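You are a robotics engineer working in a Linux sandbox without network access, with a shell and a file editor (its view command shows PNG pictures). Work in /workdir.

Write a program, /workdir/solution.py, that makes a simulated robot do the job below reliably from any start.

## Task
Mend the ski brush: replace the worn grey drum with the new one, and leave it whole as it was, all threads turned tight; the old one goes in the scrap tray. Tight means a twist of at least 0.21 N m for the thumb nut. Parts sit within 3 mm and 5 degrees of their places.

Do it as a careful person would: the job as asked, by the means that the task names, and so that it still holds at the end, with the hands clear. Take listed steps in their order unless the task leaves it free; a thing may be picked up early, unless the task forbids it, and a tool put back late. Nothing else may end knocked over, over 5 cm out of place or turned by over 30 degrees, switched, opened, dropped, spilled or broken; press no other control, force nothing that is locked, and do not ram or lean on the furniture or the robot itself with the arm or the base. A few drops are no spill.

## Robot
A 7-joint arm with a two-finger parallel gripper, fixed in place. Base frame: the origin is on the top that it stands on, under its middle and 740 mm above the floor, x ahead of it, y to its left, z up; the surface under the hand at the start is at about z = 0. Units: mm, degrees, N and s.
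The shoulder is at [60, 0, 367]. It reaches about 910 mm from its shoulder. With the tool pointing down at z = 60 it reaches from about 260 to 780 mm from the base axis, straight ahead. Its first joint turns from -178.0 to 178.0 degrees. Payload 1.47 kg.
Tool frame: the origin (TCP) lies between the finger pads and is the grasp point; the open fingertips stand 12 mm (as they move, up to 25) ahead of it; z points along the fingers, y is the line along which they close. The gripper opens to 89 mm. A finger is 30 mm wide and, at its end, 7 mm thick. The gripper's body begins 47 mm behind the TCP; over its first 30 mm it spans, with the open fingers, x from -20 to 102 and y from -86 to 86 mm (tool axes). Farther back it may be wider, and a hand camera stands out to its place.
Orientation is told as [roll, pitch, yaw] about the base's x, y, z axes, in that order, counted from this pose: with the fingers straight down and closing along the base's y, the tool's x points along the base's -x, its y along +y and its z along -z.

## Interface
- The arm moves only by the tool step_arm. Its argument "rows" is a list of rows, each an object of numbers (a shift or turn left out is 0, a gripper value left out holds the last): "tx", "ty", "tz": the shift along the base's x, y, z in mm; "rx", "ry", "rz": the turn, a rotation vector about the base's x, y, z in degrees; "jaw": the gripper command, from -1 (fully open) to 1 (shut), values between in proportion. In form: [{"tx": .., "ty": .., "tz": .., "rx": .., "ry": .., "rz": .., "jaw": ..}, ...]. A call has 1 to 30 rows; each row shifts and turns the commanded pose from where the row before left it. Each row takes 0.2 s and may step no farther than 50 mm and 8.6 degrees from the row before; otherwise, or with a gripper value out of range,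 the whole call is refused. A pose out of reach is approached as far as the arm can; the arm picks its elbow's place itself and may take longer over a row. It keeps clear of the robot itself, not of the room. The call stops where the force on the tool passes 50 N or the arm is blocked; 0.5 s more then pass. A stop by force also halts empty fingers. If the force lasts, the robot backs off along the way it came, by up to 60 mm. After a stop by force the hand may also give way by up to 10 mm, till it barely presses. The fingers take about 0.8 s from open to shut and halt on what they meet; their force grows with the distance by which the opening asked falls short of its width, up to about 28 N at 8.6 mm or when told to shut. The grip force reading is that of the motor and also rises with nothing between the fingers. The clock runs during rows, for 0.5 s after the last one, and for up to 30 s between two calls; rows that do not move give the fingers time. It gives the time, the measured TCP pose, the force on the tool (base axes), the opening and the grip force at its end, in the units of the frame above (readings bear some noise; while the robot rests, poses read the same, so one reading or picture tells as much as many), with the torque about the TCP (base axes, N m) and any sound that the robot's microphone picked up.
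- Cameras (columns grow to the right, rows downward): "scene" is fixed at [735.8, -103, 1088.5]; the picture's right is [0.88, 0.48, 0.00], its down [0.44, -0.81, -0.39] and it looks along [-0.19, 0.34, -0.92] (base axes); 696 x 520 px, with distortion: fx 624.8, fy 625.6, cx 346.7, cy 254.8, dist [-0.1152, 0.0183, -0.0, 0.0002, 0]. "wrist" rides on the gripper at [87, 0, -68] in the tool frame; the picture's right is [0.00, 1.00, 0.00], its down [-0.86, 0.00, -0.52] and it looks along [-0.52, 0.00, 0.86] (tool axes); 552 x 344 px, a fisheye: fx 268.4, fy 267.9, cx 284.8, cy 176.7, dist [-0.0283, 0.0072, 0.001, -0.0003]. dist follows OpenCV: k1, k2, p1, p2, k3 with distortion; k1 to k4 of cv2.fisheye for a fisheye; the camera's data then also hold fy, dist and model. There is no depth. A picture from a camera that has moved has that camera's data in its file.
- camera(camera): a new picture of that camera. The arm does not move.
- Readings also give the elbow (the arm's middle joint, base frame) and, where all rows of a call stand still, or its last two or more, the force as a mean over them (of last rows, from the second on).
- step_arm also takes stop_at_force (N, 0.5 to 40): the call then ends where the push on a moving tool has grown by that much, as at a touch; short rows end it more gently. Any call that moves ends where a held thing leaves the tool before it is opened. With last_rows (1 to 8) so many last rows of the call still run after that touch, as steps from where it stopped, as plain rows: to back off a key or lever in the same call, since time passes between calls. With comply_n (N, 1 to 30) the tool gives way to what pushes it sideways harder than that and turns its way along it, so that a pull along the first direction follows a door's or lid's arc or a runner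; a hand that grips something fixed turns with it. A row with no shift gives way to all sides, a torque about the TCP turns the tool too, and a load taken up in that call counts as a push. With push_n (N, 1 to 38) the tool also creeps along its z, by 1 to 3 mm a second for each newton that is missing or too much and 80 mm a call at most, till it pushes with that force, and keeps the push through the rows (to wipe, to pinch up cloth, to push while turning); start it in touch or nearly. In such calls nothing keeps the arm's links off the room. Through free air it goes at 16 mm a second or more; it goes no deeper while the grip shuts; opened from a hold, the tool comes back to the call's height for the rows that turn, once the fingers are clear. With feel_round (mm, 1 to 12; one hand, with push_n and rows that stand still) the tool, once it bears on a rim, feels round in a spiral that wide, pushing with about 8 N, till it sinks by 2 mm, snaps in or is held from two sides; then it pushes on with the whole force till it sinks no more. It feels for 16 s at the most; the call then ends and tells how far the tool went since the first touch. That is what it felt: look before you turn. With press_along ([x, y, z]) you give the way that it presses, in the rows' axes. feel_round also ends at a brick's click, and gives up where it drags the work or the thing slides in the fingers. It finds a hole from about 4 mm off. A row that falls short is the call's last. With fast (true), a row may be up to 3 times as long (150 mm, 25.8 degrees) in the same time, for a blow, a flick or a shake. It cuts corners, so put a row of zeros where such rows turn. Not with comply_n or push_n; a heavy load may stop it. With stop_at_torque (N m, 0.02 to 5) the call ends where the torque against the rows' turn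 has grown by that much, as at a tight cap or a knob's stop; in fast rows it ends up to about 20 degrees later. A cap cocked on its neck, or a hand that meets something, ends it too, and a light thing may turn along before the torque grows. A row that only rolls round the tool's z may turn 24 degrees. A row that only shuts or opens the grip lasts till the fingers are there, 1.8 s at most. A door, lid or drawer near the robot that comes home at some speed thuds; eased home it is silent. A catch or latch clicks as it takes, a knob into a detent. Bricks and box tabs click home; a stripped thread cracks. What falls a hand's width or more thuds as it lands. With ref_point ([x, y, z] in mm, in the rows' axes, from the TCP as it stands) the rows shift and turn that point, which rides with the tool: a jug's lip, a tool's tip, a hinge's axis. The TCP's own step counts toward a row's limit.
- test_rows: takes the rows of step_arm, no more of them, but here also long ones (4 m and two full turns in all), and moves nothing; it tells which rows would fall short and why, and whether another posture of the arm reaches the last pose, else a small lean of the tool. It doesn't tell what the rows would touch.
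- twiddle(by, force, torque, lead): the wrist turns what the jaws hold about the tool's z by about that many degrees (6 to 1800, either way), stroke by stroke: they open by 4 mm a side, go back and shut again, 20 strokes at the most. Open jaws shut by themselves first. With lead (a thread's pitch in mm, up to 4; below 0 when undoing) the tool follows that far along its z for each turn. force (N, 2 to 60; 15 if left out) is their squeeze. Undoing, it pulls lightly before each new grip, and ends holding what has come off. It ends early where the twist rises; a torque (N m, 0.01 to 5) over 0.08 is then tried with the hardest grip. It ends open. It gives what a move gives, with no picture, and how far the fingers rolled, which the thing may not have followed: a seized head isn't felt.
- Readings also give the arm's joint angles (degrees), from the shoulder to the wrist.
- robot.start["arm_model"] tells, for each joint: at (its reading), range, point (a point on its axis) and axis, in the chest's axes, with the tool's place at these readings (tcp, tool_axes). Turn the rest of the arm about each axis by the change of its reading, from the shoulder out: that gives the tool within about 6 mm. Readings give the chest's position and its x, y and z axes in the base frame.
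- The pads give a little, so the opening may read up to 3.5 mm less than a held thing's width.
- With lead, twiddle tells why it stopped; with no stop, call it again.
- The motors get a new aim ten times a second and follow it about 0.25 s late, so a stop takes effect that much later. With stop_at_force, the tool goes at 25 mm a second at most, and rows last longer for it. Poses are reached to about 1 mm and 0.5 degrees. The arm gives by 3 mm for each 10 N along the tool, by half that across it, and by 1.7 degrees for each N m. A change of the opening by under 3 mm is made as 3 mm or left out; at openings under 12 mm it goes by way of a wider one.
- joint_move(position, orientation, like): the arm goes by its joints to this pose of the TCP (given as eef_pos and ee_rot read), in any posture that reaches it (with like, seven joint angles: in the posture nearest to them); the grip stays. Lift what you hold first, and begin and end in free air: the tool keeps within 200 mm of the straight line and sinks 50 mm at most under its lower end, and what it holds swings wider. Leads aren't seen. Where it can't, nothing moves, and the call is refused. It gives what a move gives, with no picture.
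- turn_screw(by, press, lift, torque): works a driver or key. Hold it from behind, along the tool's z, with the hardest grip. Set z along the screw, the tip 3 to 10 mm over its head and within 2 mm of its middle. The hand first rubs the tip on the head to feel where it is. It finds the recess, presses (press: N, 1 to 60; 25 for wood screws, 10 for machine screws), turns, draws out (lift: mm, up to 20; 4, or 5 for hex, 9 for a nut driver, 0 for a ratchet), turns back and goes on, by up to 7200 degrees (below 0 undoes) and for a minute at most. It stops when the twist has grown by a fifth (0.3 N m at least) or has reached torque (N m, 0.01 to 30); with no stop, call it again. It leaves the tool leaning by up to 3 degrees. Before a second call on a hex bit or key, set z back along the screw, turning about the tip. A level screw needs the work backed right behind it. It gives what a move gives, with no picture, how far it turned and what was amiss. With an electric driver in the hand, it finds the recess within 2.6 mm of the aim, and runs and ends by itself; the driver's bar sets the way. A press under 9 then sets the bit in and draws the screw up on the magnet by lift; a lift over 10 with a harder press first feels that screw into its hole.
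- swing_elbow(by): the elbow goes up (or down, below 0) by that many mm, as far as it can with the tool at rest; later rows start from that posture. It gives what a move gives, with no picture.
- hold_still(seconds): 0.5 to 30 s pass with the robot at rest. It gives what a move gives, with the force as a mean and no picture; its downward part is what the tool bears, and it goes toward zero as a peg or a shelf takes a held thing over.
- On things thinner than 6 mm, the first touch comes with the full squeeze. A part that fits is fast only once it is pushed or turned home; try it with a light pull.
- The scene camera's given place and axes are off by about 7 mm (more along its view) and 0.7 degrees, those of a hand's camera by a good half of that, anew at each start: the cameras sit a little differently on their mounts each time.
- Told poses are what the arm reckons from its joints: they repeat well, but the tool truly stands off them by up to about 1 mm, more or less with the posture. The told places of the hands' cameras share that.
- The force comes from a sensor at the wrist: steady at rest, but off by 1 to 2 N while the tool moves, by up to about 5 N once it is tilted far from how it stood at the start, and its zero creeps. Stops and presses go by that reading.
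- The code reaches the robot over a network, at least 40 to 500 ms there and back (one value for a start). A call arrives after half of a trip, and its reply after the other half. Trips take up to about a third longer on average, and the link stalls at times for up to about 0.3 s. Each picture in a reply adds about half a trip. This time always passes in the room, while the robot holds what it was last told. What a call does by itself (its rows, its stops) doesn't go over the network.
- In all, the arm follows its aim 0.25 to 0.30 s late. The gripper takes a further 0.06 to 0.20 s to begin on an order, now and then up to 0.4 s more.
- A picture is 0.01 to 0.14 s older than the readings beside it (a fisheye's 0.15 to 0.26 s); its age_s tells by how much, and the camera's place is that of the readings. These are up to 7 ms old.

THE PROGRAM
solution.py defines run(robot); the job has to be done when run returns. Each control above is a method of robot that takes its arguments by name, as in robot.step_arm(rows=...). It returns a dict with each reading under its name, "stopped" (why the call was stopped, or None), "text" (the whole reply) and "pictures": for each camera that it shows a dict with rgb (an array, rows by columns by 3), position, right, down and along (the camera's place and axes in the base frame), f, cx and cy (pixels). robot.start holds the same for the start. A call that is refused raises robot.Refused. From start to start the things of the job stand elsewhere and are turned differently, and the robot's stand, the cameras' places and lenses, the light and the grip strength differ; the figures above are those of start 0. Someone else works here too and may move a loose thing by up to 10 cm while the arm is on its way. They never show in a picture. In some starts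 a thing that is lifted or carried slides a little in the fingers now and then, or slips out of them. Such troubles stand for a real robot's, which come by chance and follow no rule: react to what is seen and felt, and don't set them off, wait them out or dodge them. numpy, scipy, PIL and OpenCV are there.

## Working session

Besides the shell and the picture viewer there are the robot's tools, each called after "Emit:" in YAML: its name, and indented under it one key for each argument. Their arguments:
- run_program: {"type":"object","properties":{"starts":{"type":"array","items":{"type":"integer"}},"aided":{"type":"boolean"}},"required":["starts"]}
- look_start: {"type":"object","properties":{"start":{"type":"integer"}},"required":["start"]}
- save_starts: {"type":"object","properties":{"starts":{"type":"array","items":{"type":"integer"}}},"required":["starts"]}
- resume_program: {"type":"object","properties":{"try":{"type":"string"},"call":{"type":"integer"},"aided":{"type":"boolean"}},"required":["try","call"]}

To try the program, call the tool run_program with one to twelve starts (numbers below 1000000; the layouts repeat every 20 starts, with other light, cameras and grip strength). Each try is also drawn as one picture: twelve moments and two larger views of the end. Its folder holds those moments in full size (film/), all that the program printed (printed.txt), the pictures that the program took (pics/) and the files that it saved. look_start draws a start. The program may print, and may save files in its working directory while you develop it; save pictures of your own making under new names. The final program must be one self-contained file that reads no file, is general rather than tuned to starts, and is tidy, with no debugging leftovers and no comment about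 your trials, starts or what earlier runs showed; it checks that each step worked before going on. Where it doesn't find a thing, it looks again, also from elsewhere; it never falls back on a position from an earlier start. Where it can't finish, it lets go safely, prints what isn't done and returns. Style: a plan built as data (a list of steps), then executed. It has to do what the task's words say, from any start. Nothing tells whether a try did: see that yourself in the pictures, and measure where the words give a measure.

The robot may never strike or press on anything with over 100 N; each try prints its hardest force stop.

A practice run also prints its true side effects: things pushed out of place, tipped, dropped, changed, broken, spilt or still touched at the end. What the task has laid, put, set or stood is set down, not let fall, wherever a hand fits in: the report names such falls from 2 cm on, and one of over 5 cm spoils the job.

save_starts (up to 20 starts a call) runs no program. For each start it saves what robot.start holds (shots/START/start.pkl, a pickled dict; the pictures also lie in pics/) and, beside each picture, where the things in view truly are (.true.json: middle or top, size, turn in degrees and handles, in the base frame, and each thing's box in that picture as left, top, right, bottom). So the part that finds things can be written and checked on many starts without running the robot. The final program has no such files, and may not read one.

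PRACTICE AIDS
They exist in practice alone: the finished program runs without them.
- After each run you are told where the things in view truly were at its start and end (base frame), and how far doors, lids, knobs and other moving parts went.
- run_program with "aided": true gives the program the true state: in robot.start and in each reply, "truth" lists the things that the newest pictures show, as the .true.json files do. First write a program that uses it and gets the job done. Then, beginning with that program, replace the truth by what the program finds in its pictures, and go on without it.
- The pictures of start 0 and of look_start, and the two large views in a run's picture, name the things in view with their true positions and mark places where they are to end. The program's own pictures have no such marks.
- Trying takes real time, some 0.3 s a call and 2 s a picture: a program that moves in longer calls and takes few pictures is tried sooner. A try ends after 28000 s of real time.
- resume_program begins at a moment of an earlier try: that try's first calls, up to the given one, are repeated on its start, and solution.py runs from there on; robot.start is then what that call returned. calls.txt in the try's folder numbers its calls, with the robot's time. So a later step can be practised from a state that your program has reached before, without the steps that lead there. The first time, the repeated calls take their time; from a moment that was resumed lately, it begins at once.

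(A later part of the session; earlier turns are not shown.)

```bash
cd /workdir && cat src/p5_job.py
```

```text
# ---------------------------------------------------------------- the job

OVERVIEW = 400.0        # height of the TCP for a look over the bench
TURNS = range(60, 301, 10)
STROKE = (30.0, 330.0)  # the hand's turns between which the wrist rolls the nut
LEAST_HOLD = 31.0       # height of the TCP at which a slanted hand just clears the bench


def first(candidates):
    return next((c for c in candidates if c), None)


def all_round(point, tilt):
    return [Pose(point, bearing(point) + turn, tilt) for turn in TURNS]


def swing_holds(part, rest):
    """The slanted holds from which the hand can swing a toppled part to its next more upright rest."""
    rise = max(LEAST_HOLD + rest.bottom(part) - rest.middle[2], 0)
    spacing = 15 if rest.lean == 180 else 180 if part.reversible else 360
    for heading in rest.heading + np.arange(0, 360 if rest.lean else 0, spacing):
        point = rest.middle + min(16, 30 - rise) * level(heading) + rise * UP
        yield facing(point, heading, 45 - part.swing(rest.lean))
        yield facing(point, heading + 180, 45)


class Job:
    def __init__(self, robot):
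        self.robot, self.hand, self.room = robot, Hand(robot), None
        self.mount = np.zeros(6)
        self.seated = {OLD, WHITE, GRIP, NUT}
        self.scrapped = False   # whether the worn drum was last let go on the tray's floor
        self.corner = None      # heading of a corner of the shaft's hexagon, once known
        self.shunned = deque(maxlen=3)      # the latest holds that failed

    # ------------------------------------------------------------ looking

    def look(self):
        self.hand.rest()
        return View(self.robot.camera(camera="wrist")["pictures"]["wrist"], self.mount)

    def look_from_scene(self):
        return View(self.robot.camera(camera="scene")["pictures"]["scene"])

    def brush_guesses(self):
        """Places where a brush seems to stand: first in the start's pictures, then looking round."""
        for picture in self.robot.start["pictures"].values():
            yield from find_brushes(View(picture))
        for heading in (0, 45, 90, -45, -90):
            self.hand.unfold(Pose(450 * level(heading) + OVERVIEW * UP, heading + 180))
            yield from find_brushes(self.look()) + find_brushes(self.look_from_scene())

    def overviews(self, point):
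        """Pictures of the bench round a point, from high up and from all sides."""
        for turn in (320, 225, 135, 40):
            self.travel(facing(at_height(point, OVERVIEW), bearing(point) + turn))
            yield self.look()

    def survey(self, _):
        """Find the brush, calibrate the hand camera on its nut, and map the bench."""
        self.mount, self.room = np.zeros(6), None
        for guess in self.brush_guesses():
            self.hand.unfold(Pose(guess + OVERVIEW * UP, bearing(guess) + 320))
            hole = find_nut_hole(self.look(), guess)
            views = list(self.overviews(guess if hole is None else hole))
            holes = [find_nut_hole(view, guess) for view in views]
            if any(hole is not None for hole in holes):
                break
        else:
            raise Trouble("the brush is not to be found")
        over = at_height(np.mean([hole for hole in holes if hole is not None], axis=0), TALL + 10)
        for turn, ahead in ((70, 0), (125, 50), (180, 0), (235, 50), (290, 50)):
            self.travel(facing(over + ahead * level(bearing(over) + turn), bearing(over) + turn))
            views.append(self.look())
            holes.append(find_nut_hole(views[-1], over))
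        sightings = [(view, hole) for view, hole in zip(views, holes) if hole is not None]
        mount, hole, miss = calibrate(sightings)
        if len(sightings) < 4 or miss > 2.0:
            raise Trouble("the looks at the nut do not agree")
        for view in views:
            view.remount(mount)
        brush = at_height(hole, 0)
        tray = first(find_tray(view) for view in views)
        drums = (find_part(view, NEW, brush, tray, view.open_field()) for view in views if tray)
        drum = first(d for d in drums if d and d.corner is not None)
        if not drum:
            raise Trouble("the tray or the new drum is not in sight")
        rests = {part: resting(part, brush, part.seat) for part in self.seated}
        self.mount, self.room = mount, Room(brush, tray, {**rests, NEW: drum}, views)

    def spot(self, part, view, near):
        room = self.room
        room.tray = find_tray(view, room.tray.middle) or room.tray
        return find_part(view, part, near, room.tray, room.field(view), room.explained(view, part))

    def examine(self, part, point):
        """The part's rest near a point, from close looks on two sides that agree; None if it is not there."""
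        start = np.clip(self.hand.pose.turn % 180, 60, 120) + 180 * (self.hand.pose.turn > 180)
        seen, misses = [], 0
        self.hand.open(WIDEST)
        for turn in start + np.array([0, 180, 90, 135, 45, 0]) * np.sign(180 - start):
            yaw = bearing(point) + turn
            pose = facing(within_reach(at_height(point + (-20 if part is NUT else 45) * level(yaw), 130)), yaw)
            pose = pose.at(max(pose.point[2], self.room.lowest(pose)))
            if not self.can_go(pose):
                continue
            self.travel(pose)
            rest = self.spot(part, self.look(), point)
            if rest is None:
                misses += 1
                if misses > len(seen) + 1:
                    break
                continue
            point = rest.middle
            for other in seen[::-1]:
                if rest.agrees(other):
                    return rest.mean(other)
            seen.append(rest)
        return first(rest for rest, other in combinations(seen, 2) if apart(rest.middle, other.middle) < 15)

    def part_guesses(self, part):
        """Places where a part may be: where it was last, then where wider looks show it."""
        near = self.room.rests[part].middle
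        yield near
        round_brush = [self.room.brush + 180 * level(bearing(self.room.brush) + a) for a in (90, 270)]
        for view in chain([self.look_from_scene()], *map(self.overviews, [self.room.brush, *round_brush])):
            rest = self.spot(part, view, near)
            if rest:
                yield rest.middle

    def find(self, part):
        """How a part rests now, on the shaft or on the bench."""
        rests = self.room.rests
        if self.hand.wound:
            self.unwind()
        if part in self.seated:
            return rests[part]
        if apart(rests[part].middle, self.room.brush) < BASE.radius:
            top = self.feel_stack(part.seat + part.height / 2)
            if top:
                rests[part] = resting(part, self.room.brush, top - part.height)
                return rests[part]
        rest = first(self.examine(part, guess) for guess in self.part_guesses(part))
        if not rest:
            raise Trouble(f"the {part.name} is not to be found")
        if part is NUT and rest.lean == rests[part].lean and abs(wrap(rest.heading - rests[part].heading)) > 90:
            rest = replace(rest, heading=rest.heading + 180)    # its outline hardly tells the nut's ends apart
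        rests[part] = rest
        return rest

    def sight_tray(self):
        """The tray as a fresh look shows it, from here or from high up."""
        tray = first(find_tray(view) for view in chain([self.look()], self.overviews(self.room.brush)))
        if not tray:
            raise Trouble("the tray is not in sight")
        self.room.tray = tray
        return tray

    def feel_stack(self, lowest):
        """The height of the top of what is on the shaft, by fingers astride it; None if it is under lowest."""
        tips = 28.3
        self.hand.open(20.0)
        pose = self.at_shaft(lowest + tips, SLANT)
        self.travel(pose.at(SHAFT_TIP + GRIP.height + tips))
        touched = self.hand.feel(lowest + tips, 6.0, 5.0)
        top = self.hand.point[2] - tips if touched else None
        self.hand.move([pose.at(SHAFT_TIP + tips + 20)])
        return top

    def in_seat(self, part):
        top = self.feel_stack(part.seat + part.height / 2)
        return top is not None and top < part.seat + part.height + 3

    # ------------------------------------------------------------ choosing poses and going there

    def route(self, goal):
        """The poses on the way to a point over the goal, no higher than is needed to pass over things."""
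        corners = self.hand.pose.way_to(goal)
        path = corners[:1] + [pose.drawn_in() for a, b in pairwise(corners) for pose in a.steps_to(b, 30.0, 7.0)]
        if not self.room:
            return path
        needs = ndimage.maximum_filter1d([self.room.lowest(pose, self.hand.load) for pose in path], 3)
        needs = np.maximum(needs, [pose.point[2] for pose in path])
        heights = np.minimum(np.maximum.accumulate(needs), np.maximum.accumulate(needs[::-1])[::-1])
        return [pose.at(z) for pose, z in zip(path, heights)]

    def can_go(self, goal):
        return self.hand.reaches([*self.route(goal), goal])

    def travel(self, goal):
        """Go to a pose, by way of a fresh posture if the joints would run out, and feel the way down to it."""
        if self.room and not self.can_go(goal):
            self.unwind()
        path = self.route(goal)
        self.hand.move(path)
        if path[-1].differs(goal) and self.hand.feel(goal.point[2], 10.0, 5.0):
            raise Trouble("the hand met something on its way down")

    def unwind(self):
        """Bring the arm back to its usual posture, high over the brush."""
        heading = bearing(self.room.brush)
        for beyond in (0, 80, -70):
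            pose, point = self.hand.pose, self.room.brush + beyond * level(heading) + OVERVIEW * UP
            with suppress(Trouble, self.robot.Refused):
                self.hand.move(self.route(Pose(point, heading + pose.turn, pose.tilt)))
                self.hand.unfold(Pose(point, heading + 180))
                return

    def best(self, poses, but, least=8.0):
        """The roomiest and handiest of these poses that the arm reaches, or None."""
        now = self.hand.pose

        def cost(entry):
            gap, pose = entry
            return 12 * pose.strain + abs(pose.tilt) + 0.03 * abs(pose.turn - now.turn) - min(gap, 5 * gap, 40)

        poses = [pose for pose in poses
                 if 20 < pose.turn < 340 and not pose.overreach and not any(map(pose.resembles, self.shunned))]
        ranked = sorted(((self.room.gap(pose, but), pose) for pose in poses), key=cost)
        return first(pose for gap, pose in ranked if gap >= least and self.can_go(pose))

    def at_shaft(self, z, tilt, yaws=None):
        point = at_height(self.room.brush, z)
        poses = all_round(point, tilt) if yaws is None else [facing(point, yaw, tilt) for yaw in yaws]
        pose = self.best(poses, SHAFT, -35.0)
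        if not pose:
            raise Trouble("the hand has no room at the shaft")
        return pose

    def parking(self, part, z, tilt, suits=None):
        """A pose that sets a part down on a free piece of bench; if it can be, one that suits."""
        points = [self.room.brush + r * level(a) + z * UP for r in range(130, 331, 40) for a in range(0, 360, 12)]
        points = [point for point in points if 330 < apart(point, (0, 0)) < 620 and self.room.space(point, part) > 45]
        points.sort(key=lambda p: 0.2 * apart(p, self.room.brush) + 0.05 * apart(p, self.hand.point)
                    - min(self.room.space(p, part), 115))
        pose = first(self.best(filter(test, all_round(point, tilt)), part, 15.0)
                     for test in (suits, None) for point in points[:25])
        if not pose:
            raise Trouble(f"there is no room to set the {part.name} down")
        return pose

    # ------------------------------------------------------------ handling parts

    def grasp(self, part, rest, pose, widths=None):
        """Lower the open fingers round a part and shut them."""
        self.shunned.append(pose)
        self.hand.open(2 * part.radius + 30)
        self.travel(pose.at(rest.top(part) + 40))
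        if not self.room.on_shaft(rest.middle):
            view = self.look()
            mask, least = (view.yellow, 0.3) if part is NUT else (~view.wood, 0.55)
            if view.share(mask, rest.body(part)) < least:
                raise Trouble(f"the {part.name} is no longer where it was seen")
        if self.hand.feel(pose.point[2], 6.0, 5.0) and self.hand.point[2] > pose.point[2] + 4:
            raise Trouble(f"the fingers met something over the {part.name}")
        self.hand.shut_on(part, *(widths or (part.width - 5, part.width + 3)))
        self.shunned.clear()
        self.seated.discard(part)

    def lift(self, part):
        """Draw the held part straight up, off the shaft if it is on it."""
        on_shaft = self.room.on_shaft(self.hand.point)
        clear = max(SHAFT_TIP + part.hold + 5, self.hand.point[2] + 15) if on_shaft else self.hand.point[2] + 15
        if all(self.hand.feel(clear, force, 5.0) for force in (12.0, 18.0, 24.0)):
            self.release(part, resting(part, self.hand.point, self.hand.point[2] - part.hold))
            raise Trouble(f"the {part.name} is caught")

    def release(self, part, rest):
        self.room.rests[part] = rest
        self.hand.open(self.hand.gripped + 24)
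        self.hand.move([self.hand.pose.at(max(rest.top(part), self.hand.point[2]) + 40)])

    def set_down(self, part, pose, rest):
        """Lower the held part till it bears on the bench or the tray, and let go."""
        self.travel(pose.at(pose.point[2] + SLIDE + 5))
        if not self.hand.feel(pose.point[2] - 15, 5.0, 3.0):
            raise Trouble(f"nothing bears the {part.name}")
        self.release(part, rest)

    def park(self, part):
        pose = self.parking(part, part.hold, self.hand.pose.tilt)
        self.set_down(part, pose, resting(part, pose.point))
        return pose

    def grasp_anyhow(self, part, rest):
        """Take a part however it rests: from straight above if there is room and reach, else off centre or aslant."""
        over_rim = TRAY_RIM + 24 if part.hexagon and self.room.tray.holds(rest.middle) else 0
        point = at_height(rest.middle, max(rest.middle[2] + 6, rest.top(part) - 18, NUT.hold, over_rim))
        across = [facing(point, rest.heading + a) for a in (0, 180)] if rest.lean % 180 else []
        others = [replace(pose, point=pose.point - back * level(pose.yaw))
                  for tilt, back in ((0, 9), (15, 5), (30, 5), (45, 7), (-25, -5), (-45, -7), (-60, -12))
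                  for pose in all_round(at_height(point, max(point[2], LEAST_HOLD * bool(tilt))), tilt)]
        pose = (self.best(across, part, 0.0) or self.best(all_round(point, 0.0), part, 0.0)
                or self.best(others, part, -32.0))
        if not pose:
            raise Trouble(f"the {part.name} is out of reach")
        self.grasp(part, rest, pose, (12.0, np.hypot(2 * part.radius, part.height)))
        return pose

    def put_right(self, part, rest):
        """Move a part that rests awkwardly to a free piece of bench, and swing it up if there is room for that."""
        pose = self.best([hold for hold in swing_holds(part, rest) if hold.strain < 0.5], part, 5.0)
        if pose:
            self.grasp(part, rest, pose, (part.width - 5, 2 * part.radius + 3))
            z, tilt = max(part.hold, LEAST_HOLD), 90 - part.swing(rest.lean) - pose.tilt
            lean, heading = rest.lean - part.swing(rest.lean), 180 * (pose.tilt > 0)
        else:
            pose = self.grasp_anyhow(part, rest)
            z, tilt, lean, heading = pose.point[2], pose.tilt, rest.lean, rest.heading - pose.yaw
        self.lift(part)

        def rest_at(place):
            return resting(part, place.point, 0.0, lean, place.yaw + heading)

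        def leaves_room(place):
            holds = swing_holds(part, rest_at(place)) if lean else all_round(place.point, part.tilt)[::3]
            return any(hold.strain < 0.4 and self.room.gap(hold, part) > 15 for hold in holds)

        place = self.parking(part, z, tilt, leaves_room)
        self.set_down(part, place, rest_at(place))

    def fetch(self, part, rest=None):
        """Get a part into the fingers, upright and at its usual hold; its rest and the hand's pose."""
        for _ in range(6):
            rest = rest or self.find(part)
            z = rest.bottom(part) + part.hold
            if self.room.on_shaft(rest.middle):
                pose = self.at_shaft(z, part.tilt)
            else:
                pose = rest.lean == 0 and self.best(all_round(at_height(rest.middle, z), part.tilt), part)
            if pose:
                self.grasp(part, rest, pose)
                return rest, pose
            self.put_right(part, rest)
            rest = None
        raise Trouble(f"the {part.name} does not stand free")

    def lower(self, part, seat):
        """Lower the held part down the shaft, feeling for the way in; the height of its foot, had it not slid."""
        hand, goal = self.hand, seat + part.hold - 6
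        yaw, twists, searches = hand.pose.yaw, [10, -10, 20, -20, 30], 2
        while hand.feel(goal, 10.0, 3.0 if part is NUT else 5.0):
            if hand.point[2] - part.hold > SHAFT_TIP - 4 and searches:
                searches -= 1
                hand.feel_round()
                continue
            if seat + 3 < hand.point[2] - part.hold < THREAD_START:
                hand.feel(goal - 10, 24.0, 3.0)
            if hand.point[2] - part.hold < min(seat + SLIDE + 2, SHAFT_TIP - 4):
                break
            if not (part.hexagon and twists and hand.point[2] - part.hold < THREAD_START):
                raise Trouble(f"the {part.name} does not go down the shaft")
            hand.move([hand.pose.at(max(hand.point[2], HEXAGON_TOP + part.hold) + 3)])
            hand.move([replace(hand.pose, yaw=yaw + twists.pop(0))])
        return hand.point[2] - part.hold

    def centre(self):
        """Turn the held drum to either end of its play on the hexagon, and back to the middle."""
        ends = []
        for angle in (20, -25):
            self.hand.roll(angle, 1.0, stop_at_torque=0.12)
            ends.append(self.hand.pose.yaw)
        self.hand.move([replace(self.hand.pose, yaw=np.mean(ends))])

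    def carry_to_shaft(self, part, seat, yaws=None):
        self.lift(part)
        pose = self.at_shaft(seat + part.hold, part.tilt, yaws)
        self.travel(pose.at(SHAFT_TIP + part.hold + SLIDE))

    def on_thread(self):
        """Whether the held nut resists a light pull; if it does not, it stays drawn up."""
        pose, before = self.hand.pose, self.hand.rest()
        self.hand.move([pose.at(pose.point[2] + 4)])
        holds = self.hand.rest()[2] - min(before[2], 0) < -3.0
        if holds:
            self.hand.move([pose])
        return holds

    def unscrew(self):
        """Turn the held nut off its thread, stroke by stroke."""
        for _ in range(14):
            self.hand.roll(STROKE[1] - self.hand.pose.turn, lead=PITCH)
            if not self.on_thread():
                return
            self.regrip(STROKE[0])

    def regrip(self, turn):
        """Let go of the nut, roll the hand to this turn and take it again; the empty hand's twist reading."""
        self.hand.open(NUT.width + 13)
        self.hand.roll(turn - self.hand.pose.turn)
        self.hand.move([replace(self.hand.pose, point=at_height(self.room.brush, self.hand.point[2]), tilt=0.0)])
        idle = self.hand.twist
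        self.hand.shut_on(NUT, NUT.width - 5, NUT.width + 3)
        return idle

    def tighten(self):
        """Turn the nut on by small steps; whether its twist came to read well over the mark."""
        idle = self.regrip(270.0)
        for _ in range(40):
            self.hand.roll(-2.0)
            if self.hand.twist - idle > 1.7 * TIGHT:
                return True
        return False

    def recover(self):
        """After trouble: note where a part fell, or set down what is still held, and raise the hand."""
        hand, part = self.hand, self.hand.load
        if part and hand.holding:
            self.lift(part)
            self.park(part)
        elif part:
            self.room.rests[part] = resting(part, hand.point)
        hand.open(WIDEST)
        if self.room:
            with suppress(Trouble):
                hand.move([hand.pose.at(max(hand.point[2] + 10, self.room.lowest(hand.pose)))])

    # ------------------------------------------------------------ the steps

    def take_off(self, part):
        """Take a part off the shaft and leave it on a free piece of bench."""
        rest, was_seated = self.find(part), part in self.seated
        if not self.room.on_shaft(rest.middle):
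            if self.room.space(rest.middle, part) < 70:
                self.put_right(part, rest)
            return
        _, taken = self.fetch(part, rest)
        if part is NUT:
            self.unscrew()
        self.lift(part)
        parked = self.park(part)
        if part.hexagon and was_seated:
            corner = self.find(part).corner
            self.corner = None if corner is None else corner - parked.yaw + taken.yaw

    def scrap(self, part):
        """Set the part down in the tray, unless a look shows that it stands where it was set."""
        for _ in range(4):
            rest = self.find(part)
            if self.scrapped and self.sight_tray().holds(rest.middle):
                return
            self.scrapped = False
            pose = self.fetch(part, rest)[1] if self.room.on_shaft(rest.middle) else self.grasp_anyhow(part, rest)
            self.lift(part)
            place = self.over_tray(part, pose.point[2] - rest.bottom(part) + TRAY_FLOOR, pose.tilt)
            self.set_down(part, place, resting(part, place.point, TRAY_FLOOR, rest.lean))
            self.scrapped = True
        raise Trouble(f"the {part.name} is not in the tray")

    def over_tray(self, part, z, tilt):
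        """Carry the held part over the tray and see that the tray is still there; the pose to set it down in."""
        for _ in range(3):
            tray = self.room.tray
            pose = self.best(all_round(at_height(tray.middle, z), tilt), part, -10.0)
            if not pose:
                raise Trouble("the hand has no room at the tray")
            self.travel(pose.at(z + 110))
            self.room.tray = find_tray(self.look(), tray.middle) or tray
            if apart(self.room.tray.middle, tray.middle) < 15:
                return pose
        raise Trouble("the tray does not keep its place")

    def put_on(self, part):
        rest, pose = self.fetch(part)
        if not self.room.on_shaft(rest.middle):
            keyed = part.hexagon and self.corner is not None and rest.corner is not None
            yaws = pose.yaw + self.corner - rest.corner + np.arange(0, 360, 60) if keyed else None
            self.carry_to_shaft(part, part.seat, yaws)
        foot = self.lower(part, part.seat)
        if part.hexagon:
            self.centre()
        if part.hexagon and rest.corner is not None:
            self.corner = rest.corner + self.hand.pose.yaw - pose.yaw
        self.release(part, resting(part, self.room.brush, part.seat))
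        if abs(foot - part.seat) > 3 and not self.in_seat(part):
            raise Trouble(f"the {part.name} is not in its seat")
        self.seated.add(part)

    def screw_on(self, nut):
        rest, _ = self.fetch(nut)
        if not self.room.on_shaft(rest.middle):
            self.carry_to_shaft(nut, THREAD_START, [bearing(self.room.brush) + STROKE[1]])
            self.lower(nut, THREAD_START)
            self.hand.move([self.hand.pose.at(self.hand.point[2] - 1)])
        for stroke in range(14):
            if self.hand.roll(STROKE[0] - self.hand.pose.turn, 15.0, PITCH, stop_at_torque=0.1) and self.tighten():
                break
            if stroke == 1 and not self.on_thread():
                raise Trouble("the thread does not take the nut")
            self.regrip(STROKE[1])
        else:
            raise Trouble("the nut does not come tight")
        self.release(nut, resting(nut, self.room.brush, nut.seat))
        if not self.in_seat(nut):
            self.take_off(nut)
            raise Trouble("the nut came tight before it was down")
        self.seated.add(nut)

    def withdraw(self, _):
        """Leave the hand empty and high over the bench."""
        if self.hand.holding:
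            self.hand.feel(0.0, 5.0)
        self.hand.open(WIDEST)
        self.travel(Pose(within_reach(at_height(self.hand.point, OVERVIEW)), self.hand.pose.yaw))


PLAN = [
    ("find the brush, the tray and the new drum", Job.survey, None),
    ("unscrew the thumb nut", Job.take_off, NUT),
    ("take off the grip", Job.take_off, GRIP),
    ("take off the white drum", Job.take_off, WHITE),
    ("put the worn drum in the scrap tray", Job.scrap, OLD),
    ("put on the new drum", Job.put_on, NEW),
    ("put on the white drum", Job.put_on, WHITE),
    ("put on the grip", Job.put_on, GRIP),
    ("screw the thumb nut on tight", Job.screw_on, NUT),
    ("see that the worn drum is still in the tray", Job.scrap, OLD),
    ("take the hand away", Job.withdraw, None),
]
ATTEMPTS = 7


def run(robot):
    job = Job(robot)
    for index, (words, step, part) in enumerate(PLAN):
        for attempt in range(ATTEMPTS):
            try:
                if attempt:
                    job.recover()
                step(job, part)
                break
            except (Trouble, robot.Refused) as trouble:
                print(f"{words}: {trouble}")
        else:
            with suppress(Trouble, robot.Refused):
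                job.recover()
            with suppress(Trouble, robot.Refused):
                job.withdraw(None)
            print("Not done:", "; ".join(words for words, _, _ in PLAN[index:]))
            return
    print("The brush is mended and the worn drum is in the scrap tray.")
```

```bash
cd /workdir && sed -i 's/self.best(others, part, -32.0)/self.best(others, part, -15.0)/' src/p5_job.py && cat src/p1_model.py src/p2_view.py
```

```text
"""Mend the rotary ski brush: take it apart, scrap the worn drum, build it up with the new one.

Units are mm, degrees, N and N m, in the base frame. The job is the list PLAN at the end.
"""
from collections import deque
from contextlib import suppress
from dataclasses import dataclass, replace
from itertools import chain, combinations, pairwise

import cv2
import numpy as np
from scipy import ndimage, optimize
from scipy.spatial.transform import Rotation

UP = np.array([0.0, 0.0, 1.0])


class Trouble(Exception):
    """A step did not work out; it may be tried again."""


def level(angle):
    """The level unit vector at this angle from the base's x."""
    return np.array([np.cos(np.radians(angle)), np.sin(np.radians(angle)), 0.0])


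def turned(yaw, pitch=0.0):
    return Rotation.from_euler("yz", [pitch, yaw], degrees=True).as_matrix()


def wrap(angle, period=360.0):
    return (angle + period / 2) % period - period / 2


def at_height(point, z):
    return np.array([point[0], point[1], z], float)


def apart(a, b):
    """The level distance between two points."""
    return float(np.hypot(a[0] - b[0], a[1] - b[1]))


def rectangle(half, count):
    """Points round the edge of a rectangle with these half sides, count to a side."""
    corners = np.multiply(half, [(1, 1), (-1, 1), (-1, -1), (1, -1), (1, 1)])
    return np.vstack([np.linspace(a, b, count, endpoint=False) for a, b in pairwise(corners)])


def cylinder(low, high, radius):
    rim = [radius * level(a) for a in range(0, 360, 15)]
    return np.array([p + z * UP for z in (low, high) for p in rim])


# ---------------------------------------------------------------- the brush and its parts

SHAFT_TIP = 192.0       # the shaft is a hexagon below, then round, then a threaded stud
HEXAGON_TOP = 124.0
THREAD_START = 184.0    # height of the nut's foot where the thread takes it
PITCH = 1.25
TIGHT = 0.21
TRAY_HALF, TRAY_RIM, TRAY_FLOOR = np.array([65.0, 60.0]), 26.0, 4.0
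SLANT = 42.0            # the hand's tilt at which its body passes the shaft
SLIDE = 30.0            # how far a part can slide down in the fingers and still be held


@dataclass(frozen=True)
class Part:
    name: str
    shape: tuple        # coaxial cylinders (from, to, radius), from the foot up
    seat: float         # height of its foot on the shaft
    hold: float         # height of the TCP over its foot
    tilt: float         # the hand's tilt when it is put on or taken off
    colour: str         # of its upper face
    leans: tuple        # angles from upright at which it can rest
    hexagon: bool = False

    @property
    def height(self):
        return self.shape[-1][1]

    @property
    def radius(self):
        return max(radius for _, _, radius in self.shape)

    @property
    def width(self):
        return 2 * self.shape[-1][2]

    @property
    def reversible(self):
        return len(self.shape) == 1

    def swing(self, lean):
        """The angle from a toppled rest to the next more upright one."""
        return lean - self.leans[self.leans.index(lean) - 1]

    def pieces(self):
        return [cylinder(*c) for c in self.shape]


DRUM = ((0.0, 42.0, 27.5),)
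OLD = Part("worn drum", DRUM, 40.0, 33.0, SLANT, "grey", (0, 90), hexagon=True)
NEW = replace(OLD, name="new drum", colour="red")
WHITE = replace(OLD, name="white drum", colour="blue", seat=82.0)
GRIP = Part("grip", ((0.0, 4.0, 27.0), (4.0, 52.0, 13.7)), 124.0, 36.0, 0.0, "black", (0, 106, 180))
NUT = Part("thumb nut", ((0.0, 3.0, 9.5), (3.0, 18.0, 15.7)), 176.0, 27.0, 0.0, "yellow", (0, 90, 180))
BASE = Part("base", ((0.0, 8.0, 55.0), (8.0, 36.0, 38.0)), 0.0, 0.0, 0.0, "blue", (0,))
SHAFT = Part("shaft", ((0.0, OLD.seat, 26.0), (OLD.seat, SHAFT_TIP, 8.0)), 0.0, 0.0, 0.0, "steel", (0,))


@dataclass(frozen=True)
class Rest:
    """How a part rests: its middle, and the heading toward which its top leans, and how far."""
    middle: np.ndarray
    lean: float = 0.0
    heading: float = 0.0
    corner: float = None    # heading of a corner of its bore, where that was seen

    def body(self, part):
        axes = turned(self.heading, self.lean)
        return [(p - part.height / 2 * UP) @ axes.T + self.middle for p in part.pieces()]

    def bottom(self, part):
        return np.vstack(self.body(part))[:, 2].min()

    def top(self, part):
        return np.vstack(self.body(part))[:, 2].max()

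    def agrees(self, other):
        return (self.lean == other.lean and apart(self.middle, other.middle) < 5
                and abs(wrap(self.heading - other.heading, 180)) * (self.lean % 180 > 0) < 20
                and (self.corner is None) == (other.corner is None))

    def mean(self, other):
        corner = None if self.corner is None else self.corner + wrap(other.corner - self.corner, 60) / 2
        heading = self.heading + wrap(other.heading - self.heading, 180) / 2
        return Rest((self.middle + other.middle) / 2, self.lean, heading, corner)


def resting(part, point, floor=0.0, lean=0.0, heading=0.0):
    return Rest(at_height(point, floor - Rest(np.zeros(3), lean).bottom(part)), lean, heading)


@dataclass(frozen=True)
class Tray:
    middle: np.ndarray
    heading: float

    def rim(self, count=1):
        return rectangle(TRAY_HALF, count) @ turned(self.heading)[:, :2].T + at_height(self.middle, TRAY_RIM)

    def body(self):
        return [np.vstack([self.rim(4), self.rim(4) - TRAY_RIM * UP])]

    def holds(self, point):
        local = (point - self.middle) @ turned(self.heading)
        return bool(np.all(np.abs(local[:2]) < TRAY_HALF - 15))


# ---------------------------------------------------------------- pictures

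def hulls(mask):
    """The mask with its patches filled out to their convex outlines."""
    filled = mask.astype(np.uint8)
    for outline in cv2.findContours(filled, cv2.RETR_EXTERNAL, cv2.CHAIN_APPROX_SIMPLE)[0]:
        cv2.fillConvexPoly(filled, cv2.convexHull(outline), 1)
    return filled > 0


class View:
    """A picture with its camera and its colours, which are taken relative to the bench's wood."""

    def __init__(self, picture, mount=np.zeros(6)):
        self.picture = picture
        self.rgb = picture["rgb"].astype(np.float32)
        self.focal = np.array([picture["f"], picture.get("fy", picture["f"])])
        self.centre = np.array([picture["cx"], picture["cy"]])
        self.dist = np.array(picture.get("dist", np.zeros(5)), float)
        self.fisheye = picture.get("model") == "fisheye"
        self.remount(mount)
        self._classify()

    def remount(self, mount):
        """Correct the camera's told place by a shift and a turn in its own axes."""
        told = np.column_stack([self.picture[k] for k in ("right", "down", "along")])
        self.position = self.picture["position"] + told @ mount[:3]
        self.axes = told @ Rotation.from_rotvec(mount[3:], degrees=True).as_matrix()

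    def _classify(self):
        logs = np.log(cv2.GaussianBlur(self.rgb, (0, 0), 0.7) + 8)
        rg, gb, light = logs[..., 0] - logs[..., 1], logs[..., 1] - logs[..., 2], logs.mean(-1)
        woody = (rg > 0.05) & (rg < 0.45) & (gb > 0.22) & (gb < 0.7) & (light > np.percentile(light, 50))
        if not woody.any():
            raise Trouble("the bench is not in the picture")
        rg, gb, light = (c - np.median(c[woody]) for c in (rg, gb, light))
        self.yellow = hulls((gb - rg > 0.25) & (gb > 0.2) & (light > -1.2))  # glare bleaches the nut's middle
        self.red = (rg - gb > 0.42) & (rg > 0.25) & (light > -1.6)
        self.reddish = (rg - gb > 0.2) & (rg > 0.04)
        self.blue = (rg + gb < -0.95) & (light > -1.6)
        self.wood = (gb + 0.25 * light > -0.2) & (light > -1.3) & (np.abs(gb - rg) < 0.25)
        self.dark = (light < -0.7) & ~self.wood
        self.ruddiness = cv2.GaussianBlur(rg - gb, (0, 0), 2.0)
        self.paints = {"yellow": self.yellow, "red": self.red, "blue": self.blue}

    def project(self, points):
        local = (np.asarray(points) - self.position) @ self.axes
        d = self.dist
        if self.fisheye:
            off = np.maximum(np.hypot(local[..., 0], local[..., 1]), 1e-9)
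            t = np.arctan2(off, local[..., 2])
            bent = np.where(t < 1.4, t * np.polyval([d[3], d[2], d[1], d[0], 1], t * t), t)
            flat = local[..., :2] * (bent / off)[..., None]
        else:
            flat = np.clip(local[..., :2] / np.maximum(local[..., 2:], 1.0), -1.2, 1.2)
            flat = flat * np.polyval([d[4], d[1], d[0], 1], (flat ** 2).sum(-1))[..., None]
        return flat * self.focal + self.centre

    def on_plane(self, pixels, z):
        """Where the rays through these pixels meet the level plane at z."""
        flat = ((np.asarray(pixels, float) - self.centre) / self.focal).reshape(-1, 1, 2)
        undistort = cv2.fisheye.undistortPoints if self.fisheye else cv2.undistortPoints
        flat = undistort(flat, np.eye(3), self.dist).reshape(-1, 2)
        rays = np.column_stack([flat, np.ones(len(flat))]) @ self.axes.T
        points = self.position + rays * ((z - self.position[2]) / np.minimum(rays[:, 2:], -0.02))
        return points.reshape(np.shape(pixels)[:-1] + (3,))

    def scale(self, point):
        """Pixels to the millimetre at this point."""
        return self.focal[0] / np.linalg.norm(point - self.position)

    def sample(self, image, points):
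        """The picture's values at a grid of points; zero outside it."""
        pixels = self.project(points).astype(np.float32)
        return cv2.remap(image.astype(np.float32), pixels[..., 0], pixels[..., 1], cv2.INTER_LINEAR)

    def patch(self, image, point, reach, step=0.25):
        """A level square round a point, seen from above, and its offsets as complex numbers."""
        x, y = np.meshgrid(*[np.arange(-reach, reach + step / 2, step)] * 2)
        return self.sample(image, point + np.dstack([x, y, 0 * x])), x + 1j * y

    def open_field(self):
        """The pixels that neither the fingers nor the lens's rim can hide."""
        rows, columns = np.indices(self.wood.shape)
        x, y = (columns - self.centre[0]) / self.focal[0], (rows - self.centre[1]) / self.focal[1]
        if not self.fisheye:
            return np.ones(self.wood.shape, bool)
        return (np.hypot(x, y) < 0.98) & ((y < 0.13) | ((np.abs(x) < 0.3) & (y < 0.4)))

    def silhouette(self, body, corner=(0, 0), shape=None):
        mask = np.zeros(shape or self.wood.shape, np.uint8)
        for piece in body:
            pixels = np.round((self.project(piece) - corner) * 16).astype(np.int32)
            cv2.fillConvexPoly(mask, cv2.convexHull(pixels), 255, cv2.LINE_AA, 4)
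        return mask

    def share(self, mask, body):
        """How much of a body's silhouette the mask covers."""
        inside = (self.silhouette(body) > 127) & self.open_field()
        return mask[inside].mean() if inside.any() else 0.0

    def share_round(self, mask, body):
        """How much of a band 10 mm wide round a body's silhouette the mask covers."""
        distance = ndimage.distance_transform_edt(self.silhouette(body) < 128) / self.scale(body[0].mean(0))
        band = (distance > 2) & (distance < 12)
        return mask[band].mean() if band.any() else 1.0

    def blobs(self, mask, z, least, most):
        """Points at height z behind the mask's patches whose area, in square mm, is in this range."""
        _, _, stats, middles = cv2.connectedComponentsWithStats(mask.astype(np.uint8))
        found = [(self.on_plane(m, z), s[cv2.CC_STAT_AREA]) for s, m in zip(stats[1:], middles[1:]) if s[4] > 20]
        return [p for p, area in found if least < area / self.scale(p) ** 2 < most]

    def fit(self, mask, known, model, starts):
        """Lay the silhouette of model(x, y, heading) over a mask; the best score (to 1) and arguments."""
        points = np.vstack(model(*starts[0]))
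        scale = self.scale(points.mean(0))
        pixels, size = self.project(points), np.array(mask.shape[::-1])
        low = np.clip(pixels.min(0) - 35 * scale, 0, size).astype(int)
        high = np.clip(pixels.max(0) + 35 * scale, 0, size).astype(int)
        if np.any(high - low < 8):
            return 0.0, starts[0]
        window = np.s_[low[1]:high[1], low[0]:high[0]]
        weight = known[window].astype(np.float32)
        target = cv2.GaussianBlur(mask[window].astype(np.float32), (0, 0), 0.8) * weight
        fringe = cv2.getStructuringElement(cv2.MORPH_ELLIPSE, (2 * int(5 * scale + 1) + 1,) * 2)

        def misfit(arguments):
            inner = self.silhouette(model(*arguments), low, weight.shape).astype(np.float32) / 255
            outer = cv2.dilate(inner, fringe) - inner
            filled = (target * inner).sum() / max((weight * inner).sum(), 0.6 * inner.sum(), 1)
            return (target * outer).sum() / max((weight * outer).sum(), 1) - filled

        results = [optimize.minimize(misfit, s, method="Nelder-Mead", options=dict(
            initial_simplex=np.vstack([s, s + np.diag([5.0, 5.0, 15.0])]), xatol=0.15, fatol=2e-3, maxfev=150))
            for s in map(np.array, starts)]
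        best = min(results, key=lambda r: r.fun)
        return -best.fun, best.x

    def bore(self, part, top):
        """The middle of the hole in a part's upper face, and the heading of a corner of it, or None."""
        red, green, blue = np.moveaxis(self.rgb, -1, 0)
        paint = {"yellow": (red + green) / 2 - blue, "red": red, "blue": blue, "grey": green}[part.colour]
        edge, cut = (9.5, 0.7) if part.hexagon else (8.5, 0.55)
        for reach in (edge + 3, edge, edge):
            values, offsets = self.patch(paint, top, edge + 5)
            radius = np.abs(offsets)
            ring = (radius > edge) & (radius < edge + 4)
            darkness = np.clip((cut - values / max(np.percentile(values[ring], 60), 1.0)) / 0.2 + 0.5, 0, 1)
            hole = darkness * (radius < reach)
            if hole.sum() < 100:
                return None
            shift = (hole * offsets).sum() / hole.sum()
            top = top + [shift.real, shift.imag, 0]
        if abs(shift) > 0.7 or not 0.12 + 2 * darkness[ring].mean() < hole[radius < edge].mean() < 0.85:
            return None
        sixfold = (hole * ((offsets - shift) / np.maximum(radius, 4)) ** 6).sum()
        return top, np.degrees(np.angle(sixfold)) / 6

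    def shows_hub(self, top):
        """Whether the nut's hub stands round the hole at this point: its wall shows as a darker arc."""
        _, depth, radius = NUT.shape[0]
        toward = np.degrees(np.arctan2(*(self.position - top)[1::-1]))
        arc = np.array([[level(toward + a) for a in range(-50, 51, 5)]])
        face, wall, ledge = (self.sample(self.rgb[..., 0], top + (radius + 1.75 * k) * arc - (k + 1) * depth / 2 * UP)
                             for k in (-1, 0, 1))
        return np.median(wall / np.maximum(face, ledge + 1)) < 0.89


def find_brushes(view):
    """Points on the bench over which a yellow nut tops a dark stack, the likeliest first."""
    found = []
    for point in view.blobs(view.yellow, NUT.seat + NUT.height / 2, 350, 1800):
        foot = at_height(point, 0)
        stack = [p + foot + part.seat * UP for part in (OLD, WHITE, GRIP) for p in part.pieces()]
        base = [cylinder(0, BASE.height, 0.6 * BASE.radius) + foot]
        score = view.share(view.dark | view.yellow, stack) + view.share(view.dark | view.blue, base)
        if score > 0.9 and 200 < apart(foot, (0, 0)) < 800:
            found.append((score, foot))
    return [foot for _, foot in sorted(found, key=lambda f: -f[0])]


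def find_nut_hole(view, brush):
    """The point on the nut's upper face where its hole shows, or None."""
    points = view.blobs(view.yellow, NUT.seat + NUT.height / 2, 350, 1800)
    start = min(points, key=lambda p: apart(p, brush), default=None)
    if start is None or apart(start, brush) > 70:
        return None
    score, (x, y, _) = view.fit(view.yellow, np.ones_like(view.yellow),
                                lambda x, y, _: resting(NUT, (x, y), NUT.seat).body(NUT), [(*start[:2], 0.0)])
    hole = view.bore(NUT, np.array([x, y, NUT.seat + NUT.height])) if score > 0.5 else None
    return hole and hole[0]


def calibrate(sightings):
    """From (view, point) sightings of the nut's hole: the hand camera's mount, the hole, the worst miss."""
    pixels = [view.project(point) for view, point in sightings]
    start = np.r_[np.zeros(6), np.median([point for _, point in sightings], axis=0)]

    def misses(x):
        for view, _ in sightings:
            view.remount(x[:6])
        return np.array([(view.project(x[6:]) - seen) / view.scale(x[6:])
                         for (view, _), seen in zip(sightings, pixels)])

    def residuals(x):
        return np.r_[misses(x).ravel() / 0.4, x[:3] / 6.0, x[3:6] / 0.5, (x[8] - start[8]) / 1.0]

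    x = optimize.least_squares(residuals, start, loss="soft_l1", f_scale=2.0).x
    return x[:6], x[6:], np.linalg.norm(misses(x), axis=1).max()


def find_tray(view, near=None):
    points = view.blobs(view.red & view.open_field(), TRAY_RIM / 2, 3500, 26000)
    fits = [view.fit(view.red, view.open_field(), lambda x, y, a: Tray(np.array([x, y, 0]), a).body(),
                     [(p[0], p[1], a) for a in (0.0, 45.0, 90.0, 135.0)])
            for p in points if near is None or apart(p, near) < 200]
    score, (x, y, heading) = max(fits, key=lambda f: f[0], default=(0, (0, 0, 0)))
    return Tray(np.array([x, y, 0.0]), heading) if score > 0.65 else None


def find_part(view, part, near, tray, field, explained=np.False_):
    """How the part rests in a field of pixels, the match nearest to a point; None if there is none."""
    trayed, known = view.reddish & (view.silhouette(tray.body()) > 0), field & ~explained
    mask = (view.yellow if part is NUT else ndimage.binary_fill_holes(~view.wood & ~trayed)) & ~explained
    speck = cv2.getStructuringElement(cv2.MORPH_ELLIPSE, (2 * int(5 * view.scale(at_height(near, 0))) + 1,) * 2)
    area = np.pi * part.radius ** 2
    points = view.blobs(cv2.morphologyEx(np.uint8(mask & known), cv2.MORPH_OPEN, speck),
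                        part.height / 2, 0.3 * area, 4 * area)
    if part.hexagon and part.colour in view.paints:
        points += view.blobs(view.paints[part.colour] & known, part.height, 350, 1300)
    foreign = np.any([paint for colour, paint in view.paints.items() if colour != part.colour], axis=0)
    foreign &= ~trayed & ~explained
    found = []
    for point in sorted(points, key=lambda p: apart(p, near))[:6]:
        score, rest = match_part(view, part, point, TRAY_FLOOR * tray.holds(point), mask, known)
        body = rest.body(part)
        if score > 0.55 and view.share(foreign, body) < 0.15 and view.share_round(mask, body) < 0.45:
            found.append((score - apart(rest.middle, near) / 1000, rest))
    return max(found, key=lambda f: f[0], default=(0, None))[1]


def match_part(view, part, point, floor, mask, known):
    """The part's best fitting rest near a point, with its score; a bore seen from above settles it."""
    matches = []
    for lean in part.leans:
        headings = range(0, 180 if part.reversible else 360, 60) if lean % 180 else [0]
        score, (x, y, heading) = view.fit(
            mask, known, lambda x, y, a: resting(part, (x, y), floor, lean, a).body(part),
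            [(point[0], point[1], a) for a in headings])
        rest = resting(part, (x, y), floor, lean, heading)
        bore = lean == 0 and part is not GRIP and view.bore(part, rest.middle + part.height / 2 * UP)
        if bore and score > (0.35 if part is NUT else 0.55):
            flipped = part is NUT and view.shows_hub(bore[0])
            return score + 0.2, Rest(bore[0] - part.height / 2 * UP, 180 if flipped else 0, corner=bore[1])
        matches.append((score, rest))
    return max(matches, key=lambda m: m[0])
```

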